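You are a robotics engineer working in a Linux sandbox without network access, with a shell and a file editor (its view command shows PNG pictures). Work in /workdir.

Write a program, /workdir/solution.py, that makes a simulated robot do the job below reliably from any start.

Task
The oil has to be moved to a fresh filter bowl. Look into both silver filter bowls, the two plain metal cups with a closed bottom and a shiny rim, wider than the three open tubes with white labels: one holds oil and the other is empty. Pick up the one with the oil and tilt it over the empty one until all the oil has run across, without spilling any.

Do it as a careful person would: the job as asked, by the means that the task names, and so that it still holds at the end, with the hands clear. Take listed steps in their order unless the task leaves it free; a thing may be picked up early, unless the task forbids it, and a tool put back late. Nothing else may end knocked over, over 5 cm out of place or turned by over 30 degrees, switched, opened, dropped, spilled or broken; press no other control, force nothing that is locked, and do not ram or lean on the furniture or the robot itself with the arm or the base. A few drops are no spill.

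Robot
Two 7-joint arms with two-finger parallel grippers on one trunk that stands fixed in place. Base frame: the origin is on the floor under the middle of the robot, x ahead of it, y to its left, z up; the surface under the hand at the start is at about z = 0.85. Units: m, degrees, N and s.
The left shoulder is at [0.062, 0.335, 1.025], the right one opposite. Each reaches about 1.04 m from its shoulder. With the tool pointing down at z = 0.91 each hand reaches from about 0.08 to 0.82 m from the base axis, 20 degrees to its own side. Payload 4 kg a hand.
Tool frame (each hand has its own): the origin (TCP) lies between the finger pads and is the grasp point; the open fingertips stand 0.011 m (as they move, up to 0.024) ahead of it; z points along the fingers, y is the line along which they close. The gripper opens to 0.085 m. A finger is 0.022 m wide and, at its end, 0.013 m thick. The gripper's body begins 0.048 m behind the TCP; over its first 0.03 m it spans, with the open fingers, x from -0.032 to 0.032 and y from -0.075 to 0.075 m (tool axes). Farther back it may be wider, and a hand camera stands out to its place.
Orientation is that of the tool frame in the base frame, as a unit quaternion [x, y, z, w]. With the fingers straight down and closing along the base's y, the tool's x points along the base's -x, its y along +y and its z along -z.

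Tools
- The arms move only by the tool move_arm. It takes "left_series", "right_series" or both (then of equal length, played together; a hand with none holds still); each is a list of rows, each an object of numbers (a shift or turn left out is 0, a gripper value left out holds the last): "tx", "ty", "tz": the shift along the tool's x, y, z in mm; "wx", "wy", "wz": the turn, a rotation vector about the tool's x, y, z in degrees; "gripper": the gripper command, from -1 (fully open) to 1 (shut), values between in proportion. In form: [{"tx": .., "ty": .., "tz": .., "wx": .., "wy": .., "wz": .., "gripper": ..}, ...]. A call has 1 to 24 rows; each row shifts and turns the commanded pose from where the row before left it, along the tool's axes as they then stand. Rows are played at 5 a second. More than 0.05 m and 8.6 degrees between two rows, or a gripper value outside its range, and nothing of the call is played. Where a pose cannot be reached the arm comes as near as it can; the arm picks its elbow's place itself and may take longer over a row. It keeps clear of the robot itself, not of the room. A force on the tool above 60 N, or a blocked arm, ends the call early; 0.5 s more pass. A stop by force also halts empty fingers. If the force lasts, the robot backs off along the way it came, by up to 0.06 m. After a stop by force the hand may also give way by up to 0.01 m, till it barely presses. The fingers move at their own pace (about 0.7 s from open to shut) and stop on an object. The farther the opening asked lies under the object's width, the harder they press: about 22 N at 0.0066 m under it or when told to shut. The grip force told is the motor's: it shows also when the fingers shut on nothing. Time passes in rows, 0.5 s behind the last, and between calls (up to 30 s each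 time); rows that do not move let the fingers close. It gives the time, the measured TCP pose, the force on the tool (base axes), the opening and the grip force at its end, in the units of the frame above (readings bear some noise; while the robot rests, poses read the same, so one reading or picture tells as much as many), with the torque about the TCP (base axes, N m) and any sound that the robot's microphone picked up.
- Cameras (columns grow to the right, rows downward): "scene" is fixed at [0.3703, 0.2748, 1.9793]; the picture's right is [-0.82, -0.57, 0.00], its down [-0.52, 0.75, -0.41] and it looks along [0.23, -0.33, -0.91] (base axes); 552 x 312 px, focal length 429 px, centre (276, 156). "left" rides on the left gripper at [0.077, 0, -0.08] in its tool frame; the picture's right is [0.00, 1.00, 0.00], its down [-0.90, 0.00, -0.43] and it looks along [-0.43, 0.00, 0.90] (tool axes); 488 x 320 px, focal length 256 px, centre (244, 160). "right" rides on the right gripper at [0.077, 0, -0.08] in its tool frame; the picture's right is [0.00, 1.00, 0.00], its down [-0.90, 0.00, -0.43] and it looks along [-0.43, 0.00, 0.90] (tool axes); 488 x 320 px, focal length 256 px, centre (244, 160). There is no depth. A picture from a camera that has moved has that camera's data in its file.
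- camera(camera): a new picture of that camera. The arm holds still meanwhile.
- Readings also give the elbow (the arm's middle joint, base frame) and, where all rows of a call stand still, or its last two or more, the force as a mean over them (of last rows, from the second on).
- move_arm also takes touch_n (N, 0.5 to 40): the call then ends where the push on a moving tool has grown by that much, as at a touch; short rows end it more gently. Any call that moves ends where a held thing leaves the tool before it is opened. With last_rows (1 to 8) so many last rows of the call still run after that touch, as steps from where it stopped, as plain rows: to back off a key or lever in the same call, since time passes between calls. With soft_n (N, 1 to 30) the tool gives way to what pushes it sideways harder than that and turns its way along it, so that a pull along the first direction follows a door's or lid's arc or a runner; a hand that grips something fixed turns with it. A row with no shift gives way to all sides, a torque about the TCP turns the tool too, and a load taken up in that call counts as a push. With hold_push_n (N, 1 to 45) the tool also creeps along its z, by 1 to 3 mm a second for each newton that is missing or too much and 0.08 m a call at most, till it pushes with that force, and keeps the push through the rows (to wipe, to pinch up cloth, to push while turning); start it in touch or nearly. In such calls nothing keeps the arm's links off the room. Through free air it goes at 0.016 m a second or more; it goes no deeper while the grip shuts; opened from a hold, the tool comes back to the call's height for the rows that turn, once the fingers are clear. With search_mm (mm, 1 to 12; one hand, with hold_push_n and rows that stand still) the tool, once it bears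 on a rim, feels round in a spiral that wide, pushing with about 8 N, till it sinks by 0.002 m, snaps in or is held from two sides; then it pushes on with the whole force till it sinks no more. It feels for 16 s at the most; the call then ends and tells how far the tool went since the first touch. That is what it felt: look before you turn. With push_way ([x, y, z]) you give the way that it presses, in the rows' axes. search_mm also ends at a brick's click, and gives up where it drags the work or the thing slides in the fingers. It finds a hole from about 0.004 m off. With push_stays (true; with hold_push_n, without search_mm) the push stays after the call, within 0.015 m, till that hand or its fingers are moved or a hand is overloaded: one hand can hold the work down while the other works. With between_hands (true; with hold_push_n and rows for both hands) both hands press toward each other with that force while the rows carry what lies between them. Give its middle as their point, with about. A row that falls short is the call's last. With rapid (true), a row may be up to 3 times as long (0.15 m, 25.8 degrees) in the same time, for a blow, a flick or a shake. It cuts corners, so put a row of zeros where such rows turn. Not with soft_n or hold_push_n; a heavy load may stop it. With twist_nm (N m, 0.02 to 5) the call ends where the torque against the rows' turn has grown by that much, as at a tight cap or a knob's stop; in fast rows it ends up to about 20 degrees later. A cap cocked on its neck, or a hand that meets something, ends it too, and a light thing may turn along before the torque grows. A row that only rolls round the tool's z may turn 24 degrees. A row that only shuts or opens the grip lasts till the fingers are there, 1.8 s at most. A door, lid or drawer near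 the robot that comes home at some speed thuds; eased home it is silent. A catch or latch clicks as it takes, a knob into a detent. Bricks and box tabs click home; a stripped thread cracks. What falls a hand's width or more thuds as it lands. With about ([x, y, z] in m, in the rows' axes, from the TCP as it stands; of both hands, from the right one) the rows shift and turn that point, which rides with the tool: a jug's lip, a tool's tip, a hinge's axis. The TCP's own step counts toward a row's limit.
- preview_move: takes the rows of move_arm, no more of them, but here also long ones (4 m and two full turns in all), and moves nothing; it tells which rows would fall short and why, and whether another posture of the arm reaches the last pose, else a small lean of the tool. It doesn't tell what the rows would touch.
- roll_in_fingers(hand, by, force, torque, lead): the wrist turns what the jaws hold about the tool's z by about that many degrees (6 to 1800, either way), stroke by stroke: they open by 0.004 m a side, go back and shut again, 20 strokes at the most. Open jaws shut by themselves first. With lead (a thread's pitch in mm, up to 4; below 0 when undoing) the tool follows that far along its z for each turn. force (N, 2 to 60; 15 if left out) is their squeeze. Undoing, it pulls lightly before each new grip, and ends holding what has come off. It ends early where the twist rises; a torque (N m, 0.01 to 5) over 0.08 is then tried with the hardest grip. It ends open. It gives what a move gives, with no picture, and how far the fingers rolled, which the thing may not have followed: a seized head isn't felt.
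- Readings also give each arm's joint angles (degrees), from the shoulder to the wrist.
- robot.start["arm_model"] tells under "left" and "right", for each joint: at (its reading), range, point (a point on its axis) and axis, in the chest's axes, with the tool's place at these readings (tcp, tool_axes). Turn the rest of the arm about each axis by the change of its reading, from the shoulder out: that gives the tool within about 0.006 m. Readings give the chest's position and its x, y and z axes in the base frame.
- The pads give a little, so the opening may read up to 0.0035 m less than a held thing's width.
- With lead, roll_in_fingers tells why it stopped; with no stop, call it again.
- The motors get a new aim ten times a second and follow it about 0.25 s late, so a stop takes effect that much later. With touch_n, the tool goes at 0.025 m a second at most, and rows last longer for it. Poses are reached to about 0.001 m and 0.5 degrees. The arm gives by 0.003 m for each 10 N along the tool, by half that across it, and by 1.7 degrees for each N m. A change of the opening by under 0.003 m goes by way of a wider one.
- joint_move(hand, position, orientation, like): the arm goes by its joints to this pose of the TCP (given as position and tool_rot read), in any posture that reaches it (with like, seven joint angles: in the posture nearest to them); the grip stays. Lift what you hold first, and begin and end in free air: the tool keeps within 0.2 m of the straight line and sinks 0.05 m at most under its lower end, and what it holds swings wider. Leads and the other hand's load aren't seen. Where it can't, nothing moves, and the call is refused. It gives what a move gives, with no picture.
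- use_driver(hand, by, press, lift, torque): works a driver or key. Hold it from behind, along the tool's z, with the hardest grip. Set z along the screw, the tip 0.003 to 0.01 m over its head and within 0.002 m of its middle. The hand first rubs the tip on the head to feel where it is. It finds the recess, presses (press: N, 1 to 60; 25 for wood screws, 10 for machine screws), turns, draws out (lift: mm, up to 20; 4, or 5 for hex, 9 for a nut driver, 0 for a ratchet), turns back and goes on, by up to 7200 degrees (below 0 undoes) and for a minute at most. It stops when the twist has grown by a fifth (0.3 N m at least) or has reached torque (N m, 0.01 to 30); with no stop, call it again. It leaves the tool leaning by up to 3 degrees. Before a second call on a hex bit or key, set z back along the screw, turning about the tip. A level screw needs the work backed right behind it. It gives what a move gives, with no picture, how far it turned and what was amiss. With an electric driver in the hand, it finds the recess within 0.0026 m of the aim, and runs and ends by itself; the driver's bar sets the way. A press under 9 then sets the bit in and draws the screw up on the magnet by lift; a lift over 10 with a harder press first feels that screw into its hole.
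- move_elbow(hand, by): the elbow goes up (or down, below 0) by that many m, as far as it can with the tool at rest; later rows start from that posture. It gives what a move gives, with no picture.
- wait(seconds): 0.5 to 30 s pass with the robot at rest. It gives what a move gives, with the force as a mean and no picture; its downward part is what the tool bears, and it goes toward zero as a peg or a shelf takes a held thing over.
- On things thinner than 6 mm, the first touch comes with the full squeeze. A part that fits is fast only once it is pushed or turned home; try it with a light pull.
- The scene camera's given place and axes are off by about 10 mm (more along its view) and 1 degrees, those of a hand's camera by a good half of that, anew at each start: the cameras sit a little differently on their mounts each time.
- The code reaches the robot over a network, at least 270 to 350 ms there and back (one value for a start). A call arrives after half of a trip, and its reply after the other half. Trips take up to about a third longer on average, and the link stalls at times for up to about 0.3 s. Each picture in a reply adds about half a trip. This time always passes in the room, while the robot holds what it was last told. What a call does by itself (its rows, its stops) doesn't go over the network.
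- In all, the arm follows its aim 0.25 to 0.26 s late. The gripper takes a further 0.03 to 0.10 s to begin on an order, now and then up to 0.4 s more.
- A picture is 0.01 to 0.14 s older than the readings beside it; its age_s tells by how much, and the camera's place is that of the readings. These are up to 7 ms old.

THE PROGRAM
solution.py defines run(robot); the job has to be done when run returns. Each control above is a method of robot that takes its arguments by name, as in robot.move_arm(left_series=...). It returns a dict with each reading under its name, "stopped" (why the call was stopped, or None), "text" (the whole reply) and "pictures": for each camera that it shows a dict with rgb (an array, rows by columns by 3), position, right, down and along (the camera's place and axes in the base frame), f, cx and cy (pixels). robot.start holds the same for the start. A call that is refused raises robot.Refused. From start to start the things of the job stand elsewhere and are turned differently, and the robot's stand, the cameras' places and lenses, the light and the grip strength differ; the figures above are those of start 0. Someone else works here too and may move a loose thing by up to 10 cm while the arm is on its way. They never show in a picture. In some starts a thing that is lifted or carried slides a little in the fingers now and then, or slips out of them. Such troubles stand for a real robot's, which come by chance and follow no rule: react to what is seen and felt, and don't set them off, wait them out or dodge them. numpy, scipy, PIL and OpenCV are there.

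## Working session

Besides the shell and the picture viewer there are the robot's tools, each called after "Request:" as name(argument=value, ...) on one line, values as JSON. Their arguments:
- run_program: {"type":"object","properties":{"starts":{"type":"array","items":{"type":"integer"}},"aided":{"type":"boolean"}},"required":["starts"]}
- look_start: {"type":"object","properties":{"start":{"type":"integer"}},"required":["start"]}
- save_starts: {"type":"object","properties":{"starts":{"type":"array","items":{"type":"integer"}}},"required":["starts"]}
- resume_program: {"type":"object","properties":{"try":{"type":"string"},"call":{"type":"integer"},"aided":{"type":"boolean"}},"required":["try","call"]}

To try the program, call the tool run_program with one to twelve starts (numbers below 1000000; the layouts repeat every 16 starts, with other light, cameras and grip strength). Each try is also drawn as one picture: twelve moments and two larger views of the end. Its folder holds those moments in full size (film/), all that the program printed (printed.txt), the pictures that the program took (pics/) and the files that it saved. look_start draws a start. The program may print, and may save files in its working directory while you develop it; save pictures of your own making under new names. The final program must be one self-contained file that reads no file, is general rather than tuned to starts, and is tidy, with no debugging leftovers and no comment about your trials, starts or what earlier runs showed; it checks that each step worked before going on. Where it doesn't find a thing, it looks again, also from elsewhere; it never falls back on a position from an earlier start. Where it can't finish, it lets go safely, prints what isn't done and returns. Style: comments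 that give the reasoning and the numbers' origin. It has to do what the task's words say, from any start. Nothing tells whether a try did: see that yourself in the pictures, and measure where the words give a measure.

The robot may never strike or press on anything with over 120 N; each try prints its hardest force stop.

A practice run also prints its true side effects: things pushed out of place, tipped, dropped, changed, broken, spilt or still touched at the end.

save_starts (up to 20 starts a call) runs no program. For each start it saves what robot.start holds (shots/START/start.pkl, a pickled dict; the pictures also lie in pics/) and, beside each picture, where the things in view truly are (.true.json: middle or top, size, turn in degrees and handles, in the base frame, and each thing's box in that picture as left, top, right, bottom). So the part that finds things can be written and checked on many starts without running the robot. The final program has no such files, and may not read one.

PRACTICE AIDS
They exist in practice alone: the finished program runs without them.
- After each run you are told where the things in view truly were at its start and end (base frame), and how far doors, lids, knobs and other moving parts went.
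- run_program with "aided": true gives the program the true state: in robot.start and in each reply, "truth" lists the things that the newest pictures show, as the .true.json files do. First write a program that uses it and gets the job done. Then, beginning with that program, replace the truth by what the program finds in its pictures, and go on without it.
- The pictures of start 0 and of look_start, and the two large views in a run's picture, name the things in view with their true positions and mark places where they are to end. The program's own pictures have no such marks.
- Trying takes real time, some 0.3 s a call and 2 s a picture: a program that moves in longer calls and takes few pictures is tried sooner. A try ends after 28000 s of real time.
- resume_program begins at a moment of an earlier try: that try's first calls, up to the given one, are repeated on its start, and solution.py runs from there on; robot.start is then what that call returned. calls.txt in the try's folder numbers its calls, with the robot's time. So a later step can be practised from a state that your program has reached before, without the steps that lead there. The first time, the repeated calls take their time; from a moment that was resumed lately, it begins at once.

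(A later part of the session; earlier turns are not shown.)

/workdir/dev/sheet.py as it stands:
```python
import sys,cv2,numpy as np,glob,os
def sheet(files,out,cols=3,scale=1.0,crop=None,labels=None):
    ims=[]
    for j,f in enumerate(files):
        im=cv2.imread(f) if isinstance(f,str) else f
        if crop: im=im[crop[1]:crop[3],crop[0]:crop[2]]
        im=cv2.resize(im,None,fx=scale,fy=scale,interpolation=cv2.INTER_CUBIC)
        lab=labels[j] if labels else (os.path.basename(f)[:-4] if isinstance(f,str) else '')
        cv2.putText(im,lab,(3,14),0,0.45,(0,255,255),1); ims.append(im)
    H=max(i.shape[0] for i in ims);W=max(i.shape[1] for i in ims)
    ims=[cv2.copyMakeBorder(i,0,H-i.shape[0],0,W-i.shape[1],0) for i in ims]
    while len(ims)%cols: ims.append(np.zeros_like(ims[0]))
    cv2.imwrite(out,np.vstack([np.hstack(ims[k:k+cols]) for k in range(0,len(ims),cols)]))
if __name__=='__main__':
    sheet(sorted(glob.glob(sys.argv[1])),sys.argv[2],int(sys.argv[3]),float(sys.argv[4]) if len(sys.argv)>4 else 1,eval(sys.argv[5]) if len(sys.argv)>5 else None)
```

```bash
cd /workdir/dev && cat build.sh && cat p1_vision.py
```

```text
#!/bin/bash
cd /workdir
case $1 in
final) cat dev/p1_vision.py dev/p2_job.py > solution.py;;
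aid) (cat dev/p1_vision.py dev/p2_job.py; sed 's/=OVERRIDE/=True/' dev/p3_hook.py) > solution.py;;
*) (cat dev/p1_vision.py dev/p2_job.py; sed 's/=OVERRIDE/=False/' dev/p3_hook.py) > solution.py;;
esac
cat dev/p1_vision.py dev/p2_job.py > dev/sol.py
python3 -c "import solution"
"""Pour the oil from one filter bowl into the other.

The scene camera proposes where bowls may stand; a hand camera looks into each and
tells oil from empty.  One hand takes the oil bowl from the side and tilts it about
its lip over the empty one, while the other hand's camera watches that one.  The bowl
is then put back, and both are looked into again.

Lengths are in m, angles in degrees.  A bowl's place is the middle of its rim.  An
azimuth is the direction in which the fingers point, seen from above, 0 being ahead.
"""
from collections import namedtuple

import cv2
import numpy as np
from scipy import ndimage
from scipy.spatial.transform import Rotation

UP = np.array([0.0, 0.0, 1.0])

# The bowl, measured in close pictures: a flat ring on a collar, and a step inside.
BENCH_Z = 0.85
BOWL_HEIGHT = 0.120
RIM_Z = BENCH_Z + BOWL_HEIGHT
RIM_OUTER, RIM_INNER = 0.0367, 0.0337
STEP_INNER, COLLAR = 0.0316, 0.012
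WALL = 0.0345
TUBE_SCALE = 0.8            # the labelled tubes are 0.059 wide, the bowls 0.073


# ---------------------------------------------------------------- geometry

def turn(axis, degrees):
    return Rotation.from_rotvec(np.radians(degrees) * np.asarray(axis, float)).as_matrix()


def heading(azimuth):
    return np.array([np.cos(np.radians(azimuth)), np.sin(np.radians(azimuth)), 0.0])


def bearing(vector):
    return np.degrees(np.arctan2(vector[1], vector[0]))


def apart(a, b):
    """Distance seen from above."""
    return np.hypot(a[0] - b[0], a[1] - b[1])


def facing(azimuth, pitch=0.0):
    """Tool axes with the camera on top and the fingers pitched below the level."""
    ahead = heading(azimuth)
    right = np.cross(ahead, UP)
    return turn(right, -pitch) @ np.column_stack([UP, right, ahead])


def grid(*axes):
    return np.stack(np.meshgrid(*axes, indexing="ij"), -1).reshape(-1, len(axes))


def span(half, step):
    return np.arange(-round(half / step), round(half / step) + 1) * step


def climb(score, x, spread, rounds=7, batch=96):
    """Maximise score (a batch of parameter rows -> values) by the cross-entropy method."""
    rng = np.random.default_rng(0)
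    x, cov = np.array(x, float), np.diag(np.square(spread))
    for _ in range(rounds):
        tries = rng.multivariate_normal(x, cov, batch)
        best = tries[np.argsort(-score(tries))[:batch // 8]]
        cov = 0.25 * cov + 0.75 * (best - x).T @ (best - x) / len(best)
        x = best.mean(0)
    return x, float(score(x[None])[0])


# ---------------------------------------------------------------- pictures

def edge_field(rgb, blur=0.9):
    """Per pixel: the gradient's direction as a double angle, scaled by a strength of 0 to 1.

    Polished metal is lighter than its background here and darker there, so the sign of
    an edge is dropped.  The logarithm makes it independent of exposure, and the strength
    saturates (half at 4 % a pixel) so that one highlight cannot outvote a faint outline.
    """
    level = cv2.GaussianBlur(np.log(rgb.astype(np.float32) + 40), (0, 0), blur)
    gx = cv2.Sobel(level, cv2.CV_32F, 1, 0) * (blur / 8)
    gy = cv2.Sobel(level, cv2.CV_32F, 0, 1) * (blur / 8)
    xx, yy, xy = (gx * gx).mean(2), (gy * gy).mean(2), (gx * gy).mean(2)
    size = np.sqrt(xx + yy) + 1e-6
    return np.dstack([xx - yy, 2 * xy]) / (size * (size + 0.04))[..., None]


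def sample(image, pixels):
    """Bilinear values at an array of pixel positions; zero outside the image."""
    flat = pixels.reshape(-1, 2).astype(np.float32)
    rows = np.pad(flat, ((0, -len(flat) % 1024), (0, 0))).reshape(-1, 1024, 2)
    values = cv2.remap(image, rows, None, cv2.INTER_LINEAR)
    return values.reshape(rows.shape[0] * 1024, -1)[:len(flat)].reshape(*pixels.shape[:-1], -1)


class View:
    """A picture with its camera's geometry."""

    def __init__(self, picture):
        self.rgb = np.asarray(picture["rgb"])
        self.origin = np.array(picture["position"], float)
        self.axes = np.array([picture["right"], picture["down"], picture["along"]], float)
        self.f = float(picture["f"])
        self.centre = np.array([picture["cx"], picture["cy"]]) - 0.5
        self.edges = edge_field(self.rgb)
        self.clear = np.zeros(self.rgb.shape[:2], np.float32)   # 0 where the hand is in the way
        self.clear[2:-2, 2:-2] = 1.0

    def remount(self, mount):
        """Correct the camera by a shift along its own axes and a roll about its view."""
        self.origin = self.origin + mount[:3] @ self.axes
        self.axes = self.axes @ turn(self.axes[2], mount[3]).T

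    def depth(self, points):
        return (points - self.origin) @ self.axes[2]

    def project(self, points):
        local = (points - self.origin) @ self.axes.T
        return self.f * local[..., :2] / np.maximum(local[..., 2:], 1e-3) + self.centre

    def hide(self, points):
        """Mark the convex body with these corners as blocking the view."""
        pixels = np.clip(self.project(points), -3000, 3000).astype(np.int32)
        cv2.fillConvexPoly(self.clear, cv2.convexHull(pixels), 0.0)

    def sees(self, points):
        return sample(self.clear, self.project(points))[..., 0] > 0.99

    def matcher(self, slack=0.0):
        """A function of outline points and tangents: how well an edge runs along each (-1 to 1).

        With slack (pixels) the edges are spread, so that a coarse grid cannot step over them.
        """
        edges = cv2.GaussianBlur(self.edges, (0, 0), slack) if slack else self.edges

        def match(points, tangents):
            pixels = self.project(points)
            du, dv = np.moveaxis(self.project(points + 1e-3 * tangents) - pixels, -1, 0)
            a, b = np.moveaxis(sample(edges, pixels), -1, 0)
            return -(a * (du * du - dv * dv) + b * 2 * du * dv) / (du * du + dv * dv + 1e-12)
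        return match


def ring(count):
    """Unit vectors to points on a level circle, and its tangents there."""
    angle = np.arange(count) * 2 * np.pi / count
    radial = np.column_stack([np.cos(angle), np.sin(angle), 0 * angle])
    return radial, np.cross(UP, radial)


def rim_outline(eye, count=48):
    """Points and tangents of the rim's edges that show from eye (both from the rim's middle).

    These are the flat ring's two edges, and the inner step where it shows through the mouth.
    """
    radial, tangent = ring(count)
    points, tangents = [RIM_OUTER * radial, RIM_INNER * radial], [tangent, tangent]
    step = STEP_INNER * radial - COLLAR * UP
    in_mouth = step + (eye - step) * COLLAR / (max(eye[2], 0.0) + COLLAR)
    shows = np.hypot(in_mouth[:, 0], in_mouth[:, 1]) < STEP_INNER - 0.001
    return np.vstack(points + [step[shows]]), np.vstack(tangents + [tangent[shows]])


def wall_outline(eye):
    """Points and tangents of the two sides and the foot of a standing bowl, as seen from eye."""
    reach = np.hypot(eye[0], eye[1])
    if reach < 2 * WALL:
        return np.zeros((0, 3)), np.zeros((0, 3))
    half = np.degrees(np.arccos(WALL / reach))
    drops = np.linspace(0.025, BOWL_HEIGHT - 0.015, 10)
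    sides = [WALL * heading(bearing(eye) + s * half) - d * UP for s in (-1, 1) for d in drops]
    foot = [heading(bearing(eye) + a) for a in np.linspace(-0.7, 0.7, 10) * half]
    points = np.vstack([sides, (WALL - 0.001) * np.array(foot) - (BOWL_HEIGHT - 0.002) * UP])
    return points, np.vstack([np.tile(UP, (len(sides), 1)), np.cross(UP, foot)])


def ring_peaks(view, middle, half, count):
    """Places within half of middle where something like a rim shows.

    Redrawn on the level plane of the rims, each rim is a true circle of known radius, so
    one convolution tries all places.
    """
    cell = 0.0015
    offsets = span(half + RIM_OUTER, cell)
    plane = middle + grid(offsets, offsets, [0.0]).reshape(len(offsets), -1, 3)
    pixels = view.project(plane)
    per_cell = view.f * cell / max(view.depth(middle), 0.1)
    source = cv2.GaussianBlur(view.rgb, (0, 0), max(0.4 * per_cell, 0.01))
    shown = sample(view.clear, pixels)[..., 0] > 0.99
    shown = ndimage.binary_erosion(shown, iterations=3).astype(np.float32)
    edges = edge_field(sample(source, pixels), max(1.0, 0.7 / per_cell)) * shown[..., None]

    rows, columns = np.meshgrid(*[span(RIM_OUTER + 0.003, cell)] * 2, indexing="ij")
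    band = np.exp(-0.5 * ((np.hypot(rows, columns) - (RIM_OUTER + RIM_INNER) / 2) / 0.0015) ** 2)
    band /= band.sum()
    angle = 2 * np.arctan2(rows, columns)

    def spread(image, kernel):
        return cv2.filter2D(image, -1, kernel, borderType=cv2.BORDER_CONSTANT)

    votes = spread(edges[..., 0], band * np.cos(angle)) + spread(edges[..., 1], band * np.sin(angle))
    votes /= np.maximum(spread(shown, band), 0.75)
    peaks = (votes == ndimage.maximum_filter(votes, 11)) & (votes > 0.1)
    return plane[peaks][np.argsort(-votes[peaks])[:count]]


def find_bowls(view, middle, half, count=24):
    """(score, place) of whatever looks like a standing bowl near middle, best first.

    A whole ring counts for more than a strong arc, so its three weakest eighths are added
    again; the wall under it tells a rim from a foot or a flat round thing.
    """
    match = view.matcher()
    radial, tangent = ring(48)
    radii = np.linspace(RIM_INNER, RIM_OUTER, 3)[:, None, None, None]
    shifts = grid(span(0.003, 0.001), span(0.003, 0.001), [0.0])[:, None]
    found = []
    for peak in ring_peaks(view, middle, half, count):
        shown = view.sees(peak + RIM_OUTER * radial)
        rims = match(peak + shifts + radii * radial, tangent)
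        rims = (rims.max(0) + rims.mean(0)) / 2 * shown
        best = rims.sum(1).argmax()
        place, rim = peak + shifts[best, 0], rims[best]
        score = rim.sum() / max(shown.sum(), 40) + 0.5 * np.sort(rim.reshape(8, 6).mean(1))[:3].mean()
        points, tangents = wall_outline(view.origin - place)
        if len(points):
            walls = match(place + points + shifts / 3, tangents) * view.sees(place + points)
            score += 0.3 * walls.mean(1).max()
        found.append((float(score), place))
    distinct = []
    for score, place in sorted(found, key=lambda item: -item[0]):
        if all(apart(place, other) > 2 * RIM_OUTER for _, other in distinct):
            distinct.append((score, place))
    return distinct


def fit_rim(view, guess, slack=0.003):
    """The rim within slack of guess and at its height: its place and its support by edges."""
    points, tangents = rim_outline(view.origin - guess, 64)
    shown = view.sees(guess + points)
    if shown.mean() < 0.2:
        return guess, 0.0
    points, tangents = guess + points[shown], tangents[shown]

    def score(match):
        return lambda shifts: match(points + shifts[:, None], tangents).mean(-1)

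    shifts = grid(span(slack, 0.001), span(slack, 0.001), [0.0])
    coarse = score(view.matcher(0.0004 * view.f / view.depth(guess)))
    shift, support = climb(score(view.matcher()), shifts[coarse(shifts).argmax()],
                           [0.0007, 0.0007, 0.0], rounds=4, batch=48)
    return guess + shift, support


def rim_scale(view, place):
    """The size of the ring at place that fits best, as a multiple of a bowl's rim."""
    points, tangents = rim_outline(view.origin - place)
    shown = view.sees(place + points)
    match = view.matcher()
    shifts = grid(span(0.008, 0.001), span(0.008, 0.001), [0.0])[:, None]
    scales = np.arange(0.74, 1.25, 0.02)
    fits = [match(place + shifts + scale * points[shown], tangents[shown]).mean(-1).max() for scale in scales]
    return scales[np.argmax(fits)]


def oil_share(view, place):
    """The share of the bowl's mouth that is amber, next to the bare metal of its collar."""
    radial, _ = ring(48)
    level = np.log(view.rgb.astype(np.float32) + 20)
    amber = (level[..., 0] + level[..., 1]) / 2 - level[..., 2]
    metal = sample(amber, view.project(place + RIM_INNER * radial))
    radii = STEP_INNER * np.sqrt(np.linspace(0.02, 0.95, 16))[:, None, None]
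    mouth = sample(amber, view.project(place + radii * radial))
    return float((mouth > np.median(metal) + 0.2).mean())


def pad_outline():
    """Points and tangents of the edges of the two open finger pads, in the tool frame."""
    top, bottom, tip, root = 0.0103, -0.0103, 0.0107, -0.0256
    face, grey, back = 0.0425, 0.0450, 0.0501      # the rubber face, and the grey plate behind it
    lines = [((top, grey, tip), (top, back, tip), 6), ((top, grey, root), (top, back, root), 6),
             ((top, grey, root), (top, grey, tip), 10), ((top, back, root), (top, back, tip), 10),
             ((bottom + 0.002, face, tip), (top - 0.002, face, tip), 8),
             ((bottom, face, root + 0.012), (bottom, face, tip - 0.002), 8)]
    points, tangents = [], []
    for mirror in ([1, 1, 1], [1, -1, 1]):
        for start, end, count in lines:
            start, end = np.multiply(start, mirror), np.multiply(end, mirror)
            points += [start + (end - start) * (i + 0.5) / count for i in range(count)]
            tangents += [(end - start) / np.linalg.norm(end - start)] * count
    return np.array(points), np.array(tangents)


def fit_mount(view, position, axes):
    """How the hand camera really sits (see View.remount), from where it shows the open fingers.

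    The shift is several mm, as much as the gap beside the bowl.  The lean is left out: half a
    degree, so about 1 mm at the distance from the fingers at which the bowls are measured.
    """
    points, tangents = pad_outline()
    points, tangents = position + points @ axes.T, tangents @ axes.T
    swing = np.radians(np.cross(view.axes[2], points - view.origin))

    def score(match):
        return lambda m: match(points - (m[:, None, :3] @ view.axes) - m[:, None, 3:] * swing, tangents).mean(-1)

    mounts = grid(span(0.015, 0.0015), span(0.015, 0.0015), span(0.024, 0.003), [0.0])
    start = mounts[score(view.matcher(1.5))(mounts).argmax()]
    return climb(score(view.matcher()), start, [0.001, 0.001, 0.002, 0.4])


Grip = namedtuple("Grip", "ahead left depth pitch")
Grip.__doc__ = """How the bowl sits in the hand.

With the bowl upright, the middle of its rim is ahead of, left of and by depth above the TCP,
and the fingers point pitch below the level.
"""


def bowl_in_tool(grips):
    """For rows of grips: the bowl's axes (ahead, left, up, as rows) and its rim, in the tool frame."""
    grips = np.asarray(grips, float)
    c, s = np.cos(np.radians(grips[..., 3])), np.sin(np.radians(grips[..., 3]))
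    zero = 0 * c
    axes = np.stack([np.stack([s, zero, c], -1), np.stack([zero, zero - 1, zero], -1), np.stack([c, zero, -s], -1)], -2)
    return axes, (grips[..., None, :3] @ axes)[..., 0, :]


def fit_grip(view, position, axes, last):
    """The grip as the hand's own camera shows it, and its support by edges.

    The pads centre the bowl between them, so it can only slide and swing in their plane.
    """
    eye = (view.origin - position) @ axes

    def score(near, slack, count):
        match = view.matcher(slack)
        bowl, rim = bowl_in_tool(near)
        points, tangents = rim_outline(bowl @ (eye - rim), count)

        def of(grips):
            bowl, rim = bowl_in_tool(grips)
            support = match(position + (rim[:, None] + points @ bowl) @ axes.T, tangents @ bowl @ axes.T).mean(-1)
            # Seen edge-on, a rim would fit any straight edge behind it.
            return support * np.clip(((eye - rim) * bowl[:, 2]).sum(-1) / 0.015, 0, 1)
        return of

    grips = grid(last.ahead + span(0.008, 0.002), [last.left], np.arange(0.0, 0.076, 0.0015), last.pitch + span(12, 2.0))
    starts = grips[np.argsort(-score(last, 3.0, 32)(grips))[:8]]
    rough = [climb(score(start, 2.0, 48), start, [0.001, 0.001, 0.001, 1.5], rounds=4, batch=48) for start in (*starts, last)]
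    fits = [climb(score(start, 0.0, 64), start, [0.0005, 0.0005, 0.0005, 0.7])
            for start in (last, *(start for start, _ in sorted(rough, key=lambda fit: -fit[1])[:2]))]
    best, support = max(fits, key=lambda fit: fit[1])
    return Grip(*best), support
```

```bash
cd /workdir/dev && cat p2_job.py | head -c 29000
```

```text
# ---------------------------------------------------------------- arms

WRIST = 0.31                    # from the wrist's bend to the TCP (arm model)
WRIST_REACH = (0.27, 0.727)     # from the shoulder: 0.24 to 0.735 by the arm model, less a margin
FINGER_GAP = 0.0854             # fully open


class Disturbed(Exception):
    """A step did not come out as planned; the job can be taken up again from a fresh look."""


class Unfinished(Exception):
    """The job cannot be finished."""


class Arm:
    """One arm with its gripper and camera.  A pose is a TCP position and a matrix of tool axes."""

    def __init__(self, robot, name, readings):
        self.robot, self.name, self.readings = robot, name, readings
        self.outward = 1 if name == "left" else -1
        chest = np.array(readings["chest axes"]).T
        self.shoulder = readings["chest position"] + chest @ robot.start["arm_model"][name]["point"][1]
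        self.mount = np.zeros(4)
        self.finger_edges = []

    def reading(self, key):
        return self.readings[f"{self.name}_{key}"]

    @property
    def pose(self):
        return np.array(self.reading("position")), Rotation.from_quat(self.reading("tool_rot")).as_matrix()

    def azimuth_to(self, place):
        return bearing(place - self.shoulder)

    def reaches(self, pose):
        position, axes = pose
        return WRIST_REACH[0] < np.linalg.norm(position - WRIST * axes[:, 2] - self.shoulder) < WRIST_REACH[1]

    def play(self, rows, **options):
        reply = self.robot.move_arm(**{f"{self.name}_series": rows}, **options)
        self.readings.update(reply)
        return reply["stopped"]

    def glide(self, path, speed=0.2, spin=35.0, **options):
        """Go through the poses of path, easing in and out, at up to speed (m/s) and spin (degrees/s).

        Returns why the robot stopped on the way, or None.
        """
        poses = [self.pose, *path]
        turns = [Rotation.from_matrix(a[1].T @ b[1]).as_rotvec() for a, b in zip(poses, poses[1:])]
        lengths = [5 * max(np.linalg.norm(b[0] - a[0]) / speed, np.degrees(np.linalg.norm(w)) / spin, 1e-6)
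                   for a, b, w in zip(poses, poses[1:], turns)]     # in rows, which play at 5 a second
        marks = np.append(0.0, np.cumsum(lengths))

        def pose_at(mark):
            i = min(np.searchsorted(marks, mark, side="right"), len(lengths)) - 1
            part = (mark - marks[i]) / lengths[i]
            return (poses[i][0] + part * (poses[i + 1][0] - poses[i][0]),
                    poses[i][1] @ Rotation.from_rotvec(part * turns[i]).as_matrix())

        calls = int(np.ceil(marks[-1] / 22))    # a call takes 24 rows; easing costs two
        count = int(np.ceil(marks[-1] / calls)) + 2
        pace = np.minimum(3, np.minimum(np.arange(1, count + 1), np.arange(count, 0, -1)))
        position, axes = poses[0]
        for call in range(calls):
            rows = []
            for mark in (call + np.cumsum(pace) / pace.sum()) * marks[-1] / calls:
                next_position, next_axes = pose_at(mark)
                step = [*1000 * (next_position - position) @ axes,
                        *Rotation.from_matrix(axes.T @ next_axes).as_rotvec(degrees=True)]
                rows.append(dict(zip(("tx", "ty", "tz", "wx", "wy", "wz"), map(float, step))))
                position, axes = next_position, next_axes
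            stopped = self.play(rows, **options)
            if stopped:
                return stopped
        return None

    def miss(self, pose):
        """How far the tool is from pose; a degree counts as 2 mm, as it does at the bowl's foot."""
        position, axes = self.pose
        angle = np.degrees(Rotation.from_matrix(axes.T @ pose[1]).magnitude())
        return max(np.linalg.norm(position - pose[0]), 0.002 * angle)

    def go(self, path, within=0.008, **pace):
        """Glide along path and make sure of having arrived."""
        for poses in (path, path[-1:]):
            stopped = self.glide(poses, **pace)
            if stopped:
                raise Disturbed(f"the {self.name} arm stopped: {stopped}")
            if self.miss(path[-1]) < within:
                return
        if self.miss(path[-1]) > 2 * within:
            raise Disturbed(f"the {self.name} arm fell short by {self.miss(path[-1]):.3f} m")

    def raise_elbow(self):
        """The robot lets the elbow drift sideways and down, toward the trunk; joint 3 shows how far."""
        if abs(self.reading("joint angles")[2]) > 15:
            self.readings.update(self.robot.move_elbow(hand=self.name, by=0.2))

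    def park(self):
        """Wait high up and off to the arm's own side, with the camera on top."""
        if self.pose[0][2] < HIGH - 0.05:
            self.go([self.risen()], within=0.03)
        azimuth = 35 * self.outward
        position = self.shoulder + 0.38 * heading(azimuth)
        position[2] = HIGH + 0.05
        if apart(position, self.pose[0]) < 0.02:
            return
        # Elbow up and the last joint in mid range, which leaves it free to pour either way.
        like = [-azimuth, -15.0, 0.0, 90.0, 0.0, 70.0, 0.0]
        self.readings.update(self.robot.joint_move(
            hand=self.name, position=position.tolist(),
            orientation=Rotation.from_matrix(facing(azimuth, 55)).as_quat().tolist(), like=like))

    def risen(self):
        """The present pose lifted clear of all that stands on the bench, drawn in if need be."""
        position = self.pose[0]
        position[2] = max(position[2], HIGH)
        return self.drawn_in((position, facing(self.azimuth_to(position), LOOK_PITCH)))

    def drawn_in(self, pose):
        position, axes = pose
        inward = -heading(self.azimuth_to(position))
        for _ in range(60):
            if self.reaches((position, axes)):
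                break
            position = position + 0.005 * inward
        return position, axes

    def look_pose(self, place, height):
        """A pose at that height from which the camera looks down into a bowl at place.

        The stand-off keeps the bowl clear of the fingers in the picture, and the hand at least
        0.3 m from its shoulder.
        """
        azimuth = self.azimuth_to(place)
        back = min(0.07 + 0.8 * (height - LOW), apart(place, self.shoulder) - 0.3)
        position = place - max(back, 0.05) * heading(azimuth)
        position[2] = height
        return self.drawn_in((position, facing(azimuth, LOOK_PITCH)))

    def look(self):
        """A picture of this hand's camera, with its mount corrected and the fingers masked."""
        view = View(self.robot.camera(camera=self.name)["pictures"][self.name])
        position, axes = self.pose
        half = self.reading("gripper_width") / 2
        if 2 * half > FINGER_GAP - 0.002 and len(self.finger_edges) < 4:
            # The fingers stay put in the picture while the background changes, so average them.
            self.finger_edges.append(view.edges)
            view.edges = np.mean(self.finger_edges, axis=0)
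            self.mount, _ = fit_mount(view, position, axes)
            view.edges = self.finger_edges[-1]
        view.remount(self.mount)
        for side in (-1, 1):
            for width, length in ((0.016, (-0.03, 0.018)), (0.04, (-0.06, -0.02))):
                corners = grid([-0.014, 0.014], side * np.array([half - 0.001, half + width]), length)
                view.hide(position + corners @ axes.T)
        return view

    def open(self):
        self.play([{"gripper": -1.0}])

    def shut(self):
        self.play([{"gripper": 1.0}])

    def holds_bowl(self):
        """Shut on a bowl, the opening reads 0.072."""
        return 0.064 < self.reading("gripper_width") < 0.078 and self.reading("grasp_force") > 5

    def load(self, seconds=1.5):
        """The weight that the hand bears, in N."""
        self.readings.update(self.robot.wait(seconds=seconds))
        return -self.reading("mean force")[2]


# ---------------------------------------------------------------- planning

HIGH = BENCH_Z + 0.36           # the tallest thing near the bowls, the filter housing, is 0.29
LOW = RIM_Z + 0.09              # close look, once it is sure that a bowl is below
LOOK_PITCH = 45.0               # the camera then looks 70 degrees down

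# Gripped 0.06 under the rim: just above the centre of mass, with the rim still in the camera's
# view and room to slide.  The pitch keeps the wrist off the bench; more would bring the palm to the wall.
PLANNED_GRIP = Grip(ahead=0.003, left=0.0, depth=0.06, pitch=10.0)
STAND_OFF, STAND_ABOVE = 0.075, 0.06    # the last look before the grasp
LIFT = 0.045                            # clears the flat things on the bench, and is a short fall
LOAD_REACH = 0.92                       # farther out, the shoulder stalls when it lifts the full bowl

STATION = 0.125                 # between the bowls' axes when the tilt begins
READY_TILT, LAST_TILT = 45.0, 125.0     # half full, the bowl begins to run at about 62 degrees
LIP_SHORT = 0.007               # the lip stays this far before the middle: the stream leaps about as far
LIP_HEIGHT = 0.028              # the least: a short fall, with room for the bowl to slide
CLEARANCE = 0.008               # to the target's rim; twice the errors of its place and the grip together


def tool_pose(grip, rim, azimuth, tip=np.eye(3)):
    """The tool pose that puts the held bowl's rim at rim, upright or turned by tip."""
    axes = tip @ facing(azimuth, grip.pitch)
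    return rim - axes @ bowl_in_tool(grip)[1], axes


def lip_short(tilt):
    """Up to READY_TILT the lip travels in over the target's mouth; then it stays there."""
    return np.interp(tilt, [0, READY_TILT], [STATION - RIM_OUTER, LIP_SHORT])


def lip_heights(grip, tilts):
    """How high over the target's rim the lip has to be for the bowl and the lower finger to pass it."""
    # In the tool frame: the finger's back is 0.05 out at the pad and 0.072 at the knuckle.
    finger = grid(span(0.014, 0.007), [0.0], np.linspace(-0.07, 0.017, 30))
    finger[:, 1] = np.interp(finger[:, 2], [-0.029, -0.003], [0.072, 0.050])
    wall = [RIM_OUTER * heading(a) - depth * UP for a in range(-150, -29, 10) for depth in np.linspace(0, 0.08, 21)]
    hull = np.vstack([finger @ facing(0.0, grip.pitch).T - grip[:3], wall]) - RIM_OUTER * heading(-90)

    every = np.arange(0.0, LAST_TILT + 1, 2.5)
    needed = []
    for tilt in every:
        points = hull @ turn(heading(0), tilt).T + lip_short(tilt) * heading(90)
        outside = np.maximum(np.hypot(points[:, 0], points[:, 1]) - RIM_OUTER, 0)
        near = outside < CLEARANCE
        over_rim = np.sqrt(CLEARANCE ** 2 - outside[near] ** 2) - points[near, 2]
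        over_bench = LIFT - BOWL_HEIGHT * (1 - np.cos(np.radians(tilt)))
        needed.append(max(over_bench, over_rim.max(initial=LIP_HEIGHT)))
    # Rising and sinking by 2 mm a degree at most keeps the stream steady.
    return [(needed - 0.002 * abs(every - tilt)).max() for tilt in tilts]


def pour_poses(grip, target, azimuth, side, tilts):
    """The tool poses at these tilts toward the bowl at target; side is 1 to pour to the right."""
    toward = side * heading(azimuth - 90)
    poses = []
    for tilt, height in zip(tilts, lip_heights(grip, tilts)):
        tip = turn(heading(azimuth), side * tilt)
        lip = target - lip_short(tilt) * toward + height * UP
        poses.append(tool_pose(grip, lip - RIM_OUTER * tip @ toward, azimuth, tip))
    return poses


def lift_at(arm, place):
    """The carrying height: beyond LOAD_REACH the bowl only skims the bench."""
    return np.interp(apart(place, arm.shoulder), [LOAD_REACH, LOAD_REACH + 0.03], [LIFT, 0.006])


def station(target, azimuth, side):
    return target - side * STATION * heading(azimuth - 90)


def hand_gap(held, azimuth, other, sweep=0.0):
    """Seen from above, the gap between a bowl at other and the hand with a bowl at held.

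    sweep lengthens the hand backward, for the way in and out.
    """
    offset = other - held
    ahead, aside = offset @ heading(azimuth), abs(offset @ heading(azimuth - 90))
    # Fingers, knuckles and wrist as boxes: rear end, front end, half width.
    boxes = ((-0.03, 0.02, 0.056), (-0.12, -0.03, 0.075), (-0.40, -0.12, 0.05))
    gaps = [np.hypot(max(rear - sweep - ahead, ahead - front, 0), max(aside - half, 0))
            for rear, front, half in boxes]
    return min(*gaps, apart(held, other) - RIM_OUTER) - RIM_OUTER


def carry_gap(start, start_azimuth, end, end_azimuth, other):
    return min(hand_gap(start + part * (end - start), start_azimuth + part * (end_azimuth - start_azimuth), other)
               for part in np.linspace(0, 1, 12))


def choose_grasp(arm, source, target):
    """(cost, azimuth) of the best side grasp: near the arm's own line, and clear of the target."""
    options = []
    for swing in span(60, 5.0):
        azimuth = arm.azimuth_to(source) + swing
        gap = hand_gap(source, azimuth, target, STAND_OFF)
        if gap > 0.005 and arm.reaches(tool_pose(PLANNED_GRIP, source, azimuth)):
            options.append((abs(swing) + 2000 * max(0.05 - gap, 0), azimuth))
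    return min(options, default=None)


def choose_pour(arm, grip, start, start_azimuth, target):
    """(cost, azimuth, side) of the best pour.

    Best is to come straight from start: both ends of that line are on the bench, so the bowl
    is never carried over the floor, nor in among the things behind.
    """
    options = []
    for side in (1, -1):
        for swing in span(40, 5.0):
            azimuth = arm.azimuth_to(target) + swing
            poses = pour_poses(grip, target, azimuth, side, (0, 60, LAST_TILT))
            if not all(arm.reaches(pose) and apart(pose[0], arm.shoulder) < LOAD_REACH + 0.02 for pose in poses):
                continue
            askew = abs((azimuth - 90 * side - bearing(target - start) + 180) % 360 - 180)
            gap = carry_gap(start, start_azimuth, station(target, azimuth, side), azimuth, target)
            options.append((askew + swing ** 2 / 40 + 4000 * max(0.015 - gap, 0), azimuth, side))
    return min(options, default=None)


# ---------------------------------------------------------------- the job

Bowl = namedtuple("Bowl", "place oil")

WORK_MIDDLE, WORK_HALF = np.array([0.65, 0.0, RIM_Z]), 0.6     # all that the arms can reach ahead
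MOVED = 0.13            # someone may move a bowl by 0.1; the scene camera is off by a few cm
SURE_RIM = 0.3
SURE_GRIP = 0.4
HAS_OIL = 0.08


class Job:
    def __init__(self, robot):
        self.robot = robot
        readings = dict(robot.start)
        self.arms = [Arm(robot, name, readings) for name in ("left", "right")]
        self.source = self.target = None    # the bowls' places as last seen
        self.home = None                    # where the oil bowl was first picked up
        self.poured = False                 # once oil has run, colour no longer tells which is which
        self.holder = self.grip = None      # the arm that holds the bowl, and how
        self.azimuth = None                 # of the hand at the bowl, while it is down there
        self.pouring = None                 # (azimuth, side, tilt) while the bowl is tilted

    def other(self, arm):
        return self.arms[1 - self.arms.index(arm)]

    # ----- finding the bowls

    def hover(self, arm, place):
        """Bring arm's camera high over place, parking the other arm if it is in the way."""
        pose = arm.look_pose(place, HIGH)
        other = self.other(arm)
        parts = np.linspace(0, 1, 12)[:, None]
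        mine = np.vstack([arm.shoulder + parts * (pose[0] - arm.shoulder), arm.pose[0] + parts * (pose[0] - arm.pose[0])])
        theirs = other.shoulder + parts * (other.pose[0] - other.shoulder)
        if min(apart(a, b) for a in mine for b in theirs) < 0.2:
            other.park()
        arm.go([arm.risen(), pose], within=0.02)
        arm.raise_elbow()

    def spot(self, view, place, within=MOVED):
        """The places of all bowls within that distance of place in a hand's picture, nearest first."""
        fits = [fit_rim(view, guess, 0.006) for _, guess in find_bowls(view, place, within, 8)[:4]]
        places = [fitted for fitted, support in fits
                  if support > SURE_RIM and apart(fitted, place) < within and abs(rim_scale(view, fitted) - 1) < 0.09]
        return sorted(places, key=lambda found: apart(found, place))

    def look_into(self, arm, place, known=()):
        """Find a bowl near place, other than the known ones, and look into it.  None if there is none."""
        def new(view):
            return [p for p in self.spot(view, place) if all(apart(p, k) > 0.06 for k in known)]

        self.hover(arm, place)
        places = new(arm.look())
        for _ in range(3):
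            if not places:
                return None
            place = places[0]
            arm.go([arm.look_pose(place, LOW)])
            view = arm.look()
            places = new(view)
            if places and apart(places[0], place) < 0.02:
                return Bowl(places[0], oil_share(view, places[0]))
        return None

    def nearer_arm(self, place):
        return min(self.arms, key=lambda arm: apart(arm.shoulder, place))

    def leads(self):
        """Places worth a look: where the bowls were, what the scene camera shows, then a sweep by hand."""
        yield from (place for place in (self.target, self.source) if place is not None)
        scene = View(self.robot.camera(camera="scene")["pictures"]["scene"])
        yield from (place for _, place in find_bowls(scene, WORK_MIDDLE, WORK_HALF)[:4])
        for x, y in ((0.5, -0.25), (0.75, -0.2), (0.9, 0.15), (0.6, 0.15), (0.6, 0.5), (0.5, -0.6)):
            middle = np.array([x, y, RIM_Z])
            arm = self.nearer_arm(middle)
            self.hover(arm, middle)
            yield from self.spot(arm.look(), middle, 0.3)

    def survey(self):
        """Look into both bowls, and set source and target.  Returns the oil that shows in each."""
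        bowls = []
        for lead in self.leads():
            known = [bowl.place for bowl in bowls]
            arm = self.nearer_arm(lead)
            if not 0.3 < apart(lead, arm.shoulder) < 1.15 or any(apart(lead, k) < 0.06 for k in known):
                continue
            bowl = self.look_into(arm, lead, known)
            if bowl:
                bowls.append(bowl)
            if len(bowls) == 2:
                break
        else:
            raise Disturbed(f"{len(bowls)} of the two bowls found")
        if self.poured:
            bowls.sort(key=lambda bowl: apart(bowl.place, self.source) - apart(bowl.place, self.target))
        else:
            bowls.sort(key=lambda bowl: -bowl.oil)
            if not bowls[0].oil > HAS_OIL > bowls[1].oil:
                raise Disturbed("the bowls do not show as one with oil and one empty")
        self.source, self.target = bowls[0].place, bowls[1].place
        return bowls[0].oil, bowls[1].oil

    # ----- picking up

    def choose_arm(self):
        options = []
        for arm in self.arms:
            grasp = choose_grasp(arm, self.source, self.target)
            pour = grasp and choose_pour(arm, PLANNED_GRIP, self.source, grasp[1], self.target)
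            if pour:
                # Pouring away from its own side leaves the other arm a free view of the target.
                options.append((grasp[0] + pour[0] + 60 * (pour[2] != arm.outward), arm))
        if not options:
            raise Disturbed("no arm can both grasp the oil bowl and tilt it over the other")
        return min(options, key=lambda option: option[0])[1]

    def watch_target(self, watcher):
        """Follow the target in the picture of the arm that hovers over it."""
        view = watcher.look()
        taken = self.source if self.holder is None else self.held_rim()
        places = [place for place in self.spot(view, self.target) if apart(place, taken) > 0.06]
        if not places:
            raise Disturbed("the bowl to be filled is not where it was")
        if apart(places[0], self.target) > 0.008:   # less is this far view's own error
            self.target = places[0]

    def pick_up(self, arm):
        watcher = self.other(arm)
        if apart(arm.pose[0], self.source) > 0.15:
            self.hover(arm, self.source)
        self.hover(watcher, self.target)
        arm.go([arm.look_pose(self.source, LOW)])
        self.watch_target(watcher)
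        places = [p for p in self.spot(arm.look(), self.source) if apart(p, self.target) > 0.06]
        if not places:
            raise Disturbed("the oil bowl is not where it was")
        self.source = places[0]
        grasp = choose_grasp(arm, self.source, self.target)
        if grasp is None:
            raise Disturbed("the oil bowl cannot be grasped where it stands")

        # Down to just before the bowl, and measure it once more from there.  The wrist passes
        # through its straight position on the way, which is smooth only in the arm's own plane.
        arm.raise_elbow()
        azimuth = self.azimuth = grasp[1]
        before = self.source - STAND_OFF * heading(azimuth)
        arm.go([arm.drawn_in(tool_pose(PLANNED_GRIP, before + 0.13 * UP, arm.azimuth_to(before))),
                arm.drawn_in(tool_pose(PLANNED_GRIP, before + 0.13 * UP, azimuth)),
                tool_pose(PLANNED_GRIP, before + STAND_ABOVE * UP, azimuth)], speed=0.1)
        place, support = fit_rim(arm.look(), self.source, 0.008)
        if support < SURE_RIM:
            raise Disturbed("the oil bowl moved while the hand came down")
        self.source = place
        arm.go([tool_pose(PLANNED_GRIP, place - 0.06 * heading(azimuth), azimuth),
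                tool_pose(PLANNED_GRIP, place, azimuth)], within=0.002, speed=0.05)
        arm.shut()
        self.holder, self.grip = arm, PLANNED_GRIP
        self.check_grip()
        self.source = self.under_bowl()
        if self.home is None:
            self.home = self.source

        arm.go([tool_pose(self.grip, self.source + lift_at(arm, self.source) * UP, azimuth)], speed=0.05)
        self.check_grip()

    def held_rim(self):
        position, axes = self.holder.pose
        return position + axes @ bowl_in_tool(self.grip)[1]

    def under_bowl(self):
        """The place that the held bowl would have if it were set straight down."""
        return np.append(self.held_rim()[:2], RIM_Z)

    def check_grip(self):
        """Measure how the bowl sits in the fingers now.  Returns the picture, with the bowl masked."""
        arm = self.holder
        if not arm.holds_bowl():
            raise Disturbed("the bowl is not in the fingers")
        view = arm.look()
        position, axes = arm.pose
        grip, support = fit_grip(view, position, axes, self.grip)
        if support < SURE_GRIP:
            raise Disturbed("the bowl does not show in the fingers as it should")
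        if np.linalg.norm(np.subtract(grip, self.grip)[:3]) > 0.002 or abs(grip.pitch - self.grip.pitch) > 2.5:
            self.grip = grip
        # The pads are 0.022 wide and hold badly once they reach the collar.
        if grip.depth < COLLAR + 0.015 or abs(grip.pitch - PLANNED_GRIP.pitch) > 12:
            raise Disturbed("the bowl has slid too far in the fingers")
        upright = axes @ facing(0.0, self.grip.pitch).T
        radial, _ = ring(24)
        hull = np.vstack([(RIM_OUTER + 0.002) * radial + height * UP for height in (0.001, -0.05)])
        view.hide(self.held_rim() + hull @ upright.T)
        return view

    # ----- pouring

    def carry(self, end, azimuth):
        """Carry the upright bowl to above end, low unless the target is in the way."""
        arm, start, start_azimuth = self.holder, self.under_bowl(), self.azimuth
        over = carry_gap(start, start_azimuth, end, azimuth, self.target) < 0.004
        path = []
        for part in np.linspace(0, 1, 9):
            place = start + part * (end - start)
            lift = BOWL_HEIGHT + 0.03 if over else lift_at(arm, place)
            path.append(tool_pose(self.grip, place + lift * UP, start_azimuth + part * (azimuth - start_azimuth)))
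        self.azimuth = azimuth
        arm.go(path + [tool_pose(self.grip, end + lift_at(arm, end) * UP, azimuth)], speed=0.08, spin=15.0)

    def bring_to_target(self):
        """Carry the bowl to beside the target.  Returns the side to pour to."""
        arm = self.holder
        for _ in range(10):
            self.watch_target(self.other(arm))
            here = self.under_bowl()
            pour = choose_pour(arm, self.grip, here, self.azimuth, self.target)
            if pour is None:
                raise Disturbed("the bowl to be filled is out of reach")
            _, azimuth, side = pour
            end = station(self.target, azimuth, side)
            way = apart(here, end)
            if way < 0.015 and abs(azimuth - self.azimuth) < 7:
                return side
            # In short stages, so that a slide or a moved target is seen in time.
            part = 1 / np.ceil(max(way, 0.01) / 0.11)
            self.carry(here + part * (end - here), self.azimuth + part * (azimuth - self.azimuth))
            arm.raise_elbow()
            self.check_grip()
        raise Disturbed("the bowl to be filled does not stay put")

    def tilt_to(self, tilt, spin, **options):
        azimuth, side, start = self.pouring
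        path = pour_poses(self.grip, self.target, azimuth, side, np.linspace(start, tilt, int(abs(tilt - start) / 3) + 2))
        position, axes = self.holder.pose
        position[2] = max(position[2], path[0][0][2])       # after a slide: up first, then across
        try:
            self.holder.go([(position, axes)] + path, within=0.003, speed=0.05, spin=spin, **options)
        finally:
            upright = self.holder.pose[1] @ facing(0.0, self.grip.pitch)[2]
            self.pouring = azimuth, side, np.degrees(np.arccos(np.clip(upright[2], -1, 1)))

    def check_aim(self):
        """Measure the grip and the target's rim, both in one picture of the pouring hand."""
        place, support = fit_rim(self.check_grip(), self.target, 0.012)
        if support < SURE_RIM:
            raise Disturbed("the bowl to be filled is not under the lip")
        if apart(place, self.target) > 0.0015:
            self.target = place

    def pour(self, side):
        arm = self.holder
        self.pouring = self.azimuth, side, 0.0
        self.tilt_to(READY_TILT, 15.0)
        arm.raise_elbow()
        full = arm.load()
        # Slowly while the oil runs (it is out at 100 degrees), so that the stream stays thin and short.
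        # Past 70 degrees too little of the target's rim shows to measure it.
        for tilt, spin in ((55, 6.0), (66, 4.0), (77, 4.0), (88, 4.0), (102, 6.0), (LAST_TILT, 10.0)):
            if self.pouring[2] < 70:
                self.check_aim()
            else:
                self.check_grip()
            self.poured = self.poured or tilt > 60
            self.tilt_to(tilt, spin, touch_n=6.0)
        empty = arm.load(5.0)       # and the film on the wall has time to drain
        print(f"poured {full - empty:.1f} N of oil")
        self.check_grip()
        self.tilt_back()

    def tilt_back(self):
        if self.pouring[2] > READY_TILT + 5:
            self.tilt_to(READY_TILT, 20.0)
        self.tilt_to(0.0, 20.0)
        self.pouring = None
        self.holder.raise_elbow()

    # ----- putting down

    def put_back(self):
        self.check_grip()
        grasp = choose_grasp(self.holder, self.home, self.target)
        if grasp is None:
            self.carry_aside()
        else:
            stages = int(np.ceil(apart(self.under_bowl(), self.home) / 0.15))
            for left in range(stages, 0, -1):
                here = self.under_bowl()
                self.carry(here + (self.home - here) / left, self.azimuth + (grasp[1] - self.azimuth) / left)
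                self.check_grip()
        self.set_down()

    def carry_aside(self):
        """To the nearest spot between the bowl's last stand and the target, where there must be bench."""
        here = self.under_bowl()
        way = apart(self.source, self.target)
        spots = [self.source + (self.target - self.source) * step / way for step in np.arange(0, max(way - 0.15, 0.001), 0.01)]
        spot = min(spots, key=lambda place: apart(place, here))
        if apart(spot, here) > 0.015:
            self.carry(spot, self.azimuth)

    def set_down(self):
        """Lower the upright bowl till the bench takes it, and let go."""
        self.source = self.under_bowl()
        # The bowl weighs 2.3 N empty, so a change of 4 N means that it stands.
        self.holder.glide([tool_pose(self.grip, self.source - 0.012 * UP, self.azimuth)], speed=0.015, touch_n=4.0)
        self.let_go()

    def let_go(self):
        arm, self.holder = self.holder, None
        arm.open()
        self.back_off(arm)

    def back_off(self, arm):
        """Straight back till t
```

```bash
cd /workdir/dev && cat p2_job.py | tail -c +29001; echo ------; cat p3_hook.py; echo -----; cat show.sh lg.py
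```

```text
he fingers are clear of the bowl, then up."""
        position, axes = arm.pose
        back = position - STAND_OFF * heading(self.azimuth)
        self.azimuth = None
        above = np.append(back[:2], LOW)
        arm.glide([(back, axes), (above, axes), (above, facing(arm.azimuth_to(above), PLANNED_GRIP.pitch))], speed=0.08)
        arm.raise_elbow()

    def recover(self):
        """After a disturbance: get the bowl onto the bench and the hand away from it."""
        if self.holder is not None and self.holder.holds_bowl():
            if self.pouring:
                self.tilt_back()
            self.carry_aside()
            self.set_down()
        elif self.holder is not None:
            self.pouring = None
            self.let_go()
        elif self.azimuth is not None:
            self.back_off(min(self.arms, key=lambda arm: arm.pose[0][2]))

    # ----- all of it

    def do(self):
        for arm in self.arms:
            arm.park()
        trouble = None
        for _ in range(7):
            try:
                in_source, in_target = self.survey()
                if self.poured and in_source < HAS_OIL:
                    if in_target < HAS_OIL:
                        raise Unfinished("no oil shows in either bowl")
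                    return
                self.pick_up(self.choose_arm())
                self.pour(self.bring_to_target())
                self.put_back()
            except Disturbed as error:
                trouble = error
                print(f"looking again: {error}")
                self.recover()
        raise Unfinished(str(trouble or "oil is left in the first bowl"))


def run(robot):
    job = Job(robot)
    try:
        job.do()
        print("done: the oil is in the fresh bowl, and the emptied bowl is back on the bench")
    except (Unfinished, Disturbed, robot.Refused) as error:
        print(f"not done: {error}")
    for arm in job.arms:
        arm.glide([arm.risen()])
------


# ======== development wrapper ========
import pickle as _pk, inspect as _ins, time as _tm
_run = run
_S = dict(truth=[], log=[], override=OVERRIDE, t=0)
class _Proxy:
    def __init__(s, r): s.r = r; s.start = r.start; s.Refused = r.Refused; _S['log'].append(('start', {}, r.start, ''))
    def __getattr__(s, n):
        f = getattr(s.r, n)
        def g(**k):
            st = [x.function for x in _ins.stack(0)[1:9] if x.function not in ('run', 'do', 'g', 'play', 'glide', 'go', '<module>')]
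            r = f(**k); tag = '<'.join(st[:3])
            if 'truth' in r: _S['truth'] = r['truth']
            _S['log'].append((n, k, r, tag))
            if 'time_s' in r: _S['t'] = r['time_s']
            if n != 'camera':
                h = 'right' if ('right_series' in k or k.get('hand') == 'right') else 'left'
                extra = [l for l in r['text'].split('\n') if not l.startswith(('left_', 'right_', 'chest', 'time_s'))]
                print(f"[{len(_S['log'])-1}] {r['time_s']} {tag} {h} {r[h+'_position']} q{np.round(r[h+'_joint angles']).astype(int).tolist()} F{r[h+'_ft_force']} w{r[h+'_gripper_width']}", r.get(h + '_mean force', ''), r['stopped'] or '', extra or '')
            b = [(t['centre'], t['tilt']) for t in _S['truth'] if t['name'] == 'filter bowl']
            if n == 'camera' and b: print(f"[{len(_S['log'])-1}] cam {k['camera']} {tag} truth", b)
            return r
        return g
def _near(p):
    b = [np.array(t['centre']) + [0, 0, .06] for t in _S['truth'] if t['name'] == 'filter bowl']
    return min(b, key=lambda c: apart(c, p)) if b else None
_fr, _fg, _rs, _os, _fm = fit_rim, fit_grip, rim_scale, oil_share, fit_mount
def fit_rim(view, guess, slack=0.003):
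    p, s = _fr(view, guess, slack); c = _near(guess)
    if c is None: print('     rim', p.round(4), round(s, 2), 'slack', slack)
    elif apart(c, guess) < 0.02:
        print('     rim err', ((p - c) * 1000).round(1), round(s, 2), 'slack', slack)
        if _S['override'] and abs(c[2] - RIM_Z) < 0.005 and (s < SURE_RIM or apart(p, c) > 0.005): print('     OVERRIDE'); return np.append(c[:2], RIM_Z), 1.0
    else: print('     rim other', p.round(3), round(s, 2))
    return p, s
def fit_grip(view, position, axes, guess):
    g, s = _fg(view, position, axes, guess); print('     grip', (np.array(g[:3]) * 1000).round(1), round(g.pitch, 1), round(s, 2)); return g, s
def rim_scale(view, place):
    r = _rs(view, place); print('     scale', round(r, 2)); return r
def oil_share(view, place):
    r = _os(view, place); print('     oil', round(r, 2)); return r
def fit_mount(view, position, axes):
    m, s = _fm(view, position, axes); print('     mount', (m[:3] * 1000).round(1), m[3].round(2), round(s, 2)); return m, s
def run(robot):
    try: _run(_Proxy(robot))
    finally: _pk.dump(_S['log'], open('log.pkl', 'wb'))
    print(' ' * 3000)
-----
grep -v '^ *$' runs/$1/printed.txt | sed -E "s/\[\"(left|right) joints allow a turn about the tool's z of: [^\"]*\"\]//; s/<_run_code//; s/<_run_module_as_main//; s/; the commanded pose.*//" | grep -v -E "${2:-mount|scale|rim other}" | cut -c1-230
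import pickle,numpy as np,sys,cv2
sys.path.insert(0,'/workdir/dev')
from sheet import sheet
def load(run): return pickle.load(open(f'/workdir/runs/{run}/log.pkl','rb'))
def im(L,i): return cv2.cvtColor(L[i][2]['pictures'][L[i][1]['camera']]['rgb'],cv2.COLOR_RGB2BGR)
def moves(L):
    last={}
    for i,(n,k,r,t) in enumerate(L):
        for x in r.get('truth',[]):
            if x['name'] in('filter bowl','metal sleeve','nut') or 'centre' not in x: continue
            c=np.array(x['centre'])
            if x['name'] in last and np.linalg.norm(c-last[x['name']])>0.003: print(i,t,x['name'],last[x['name']],'->',c)
            last[x['name']]=c
```

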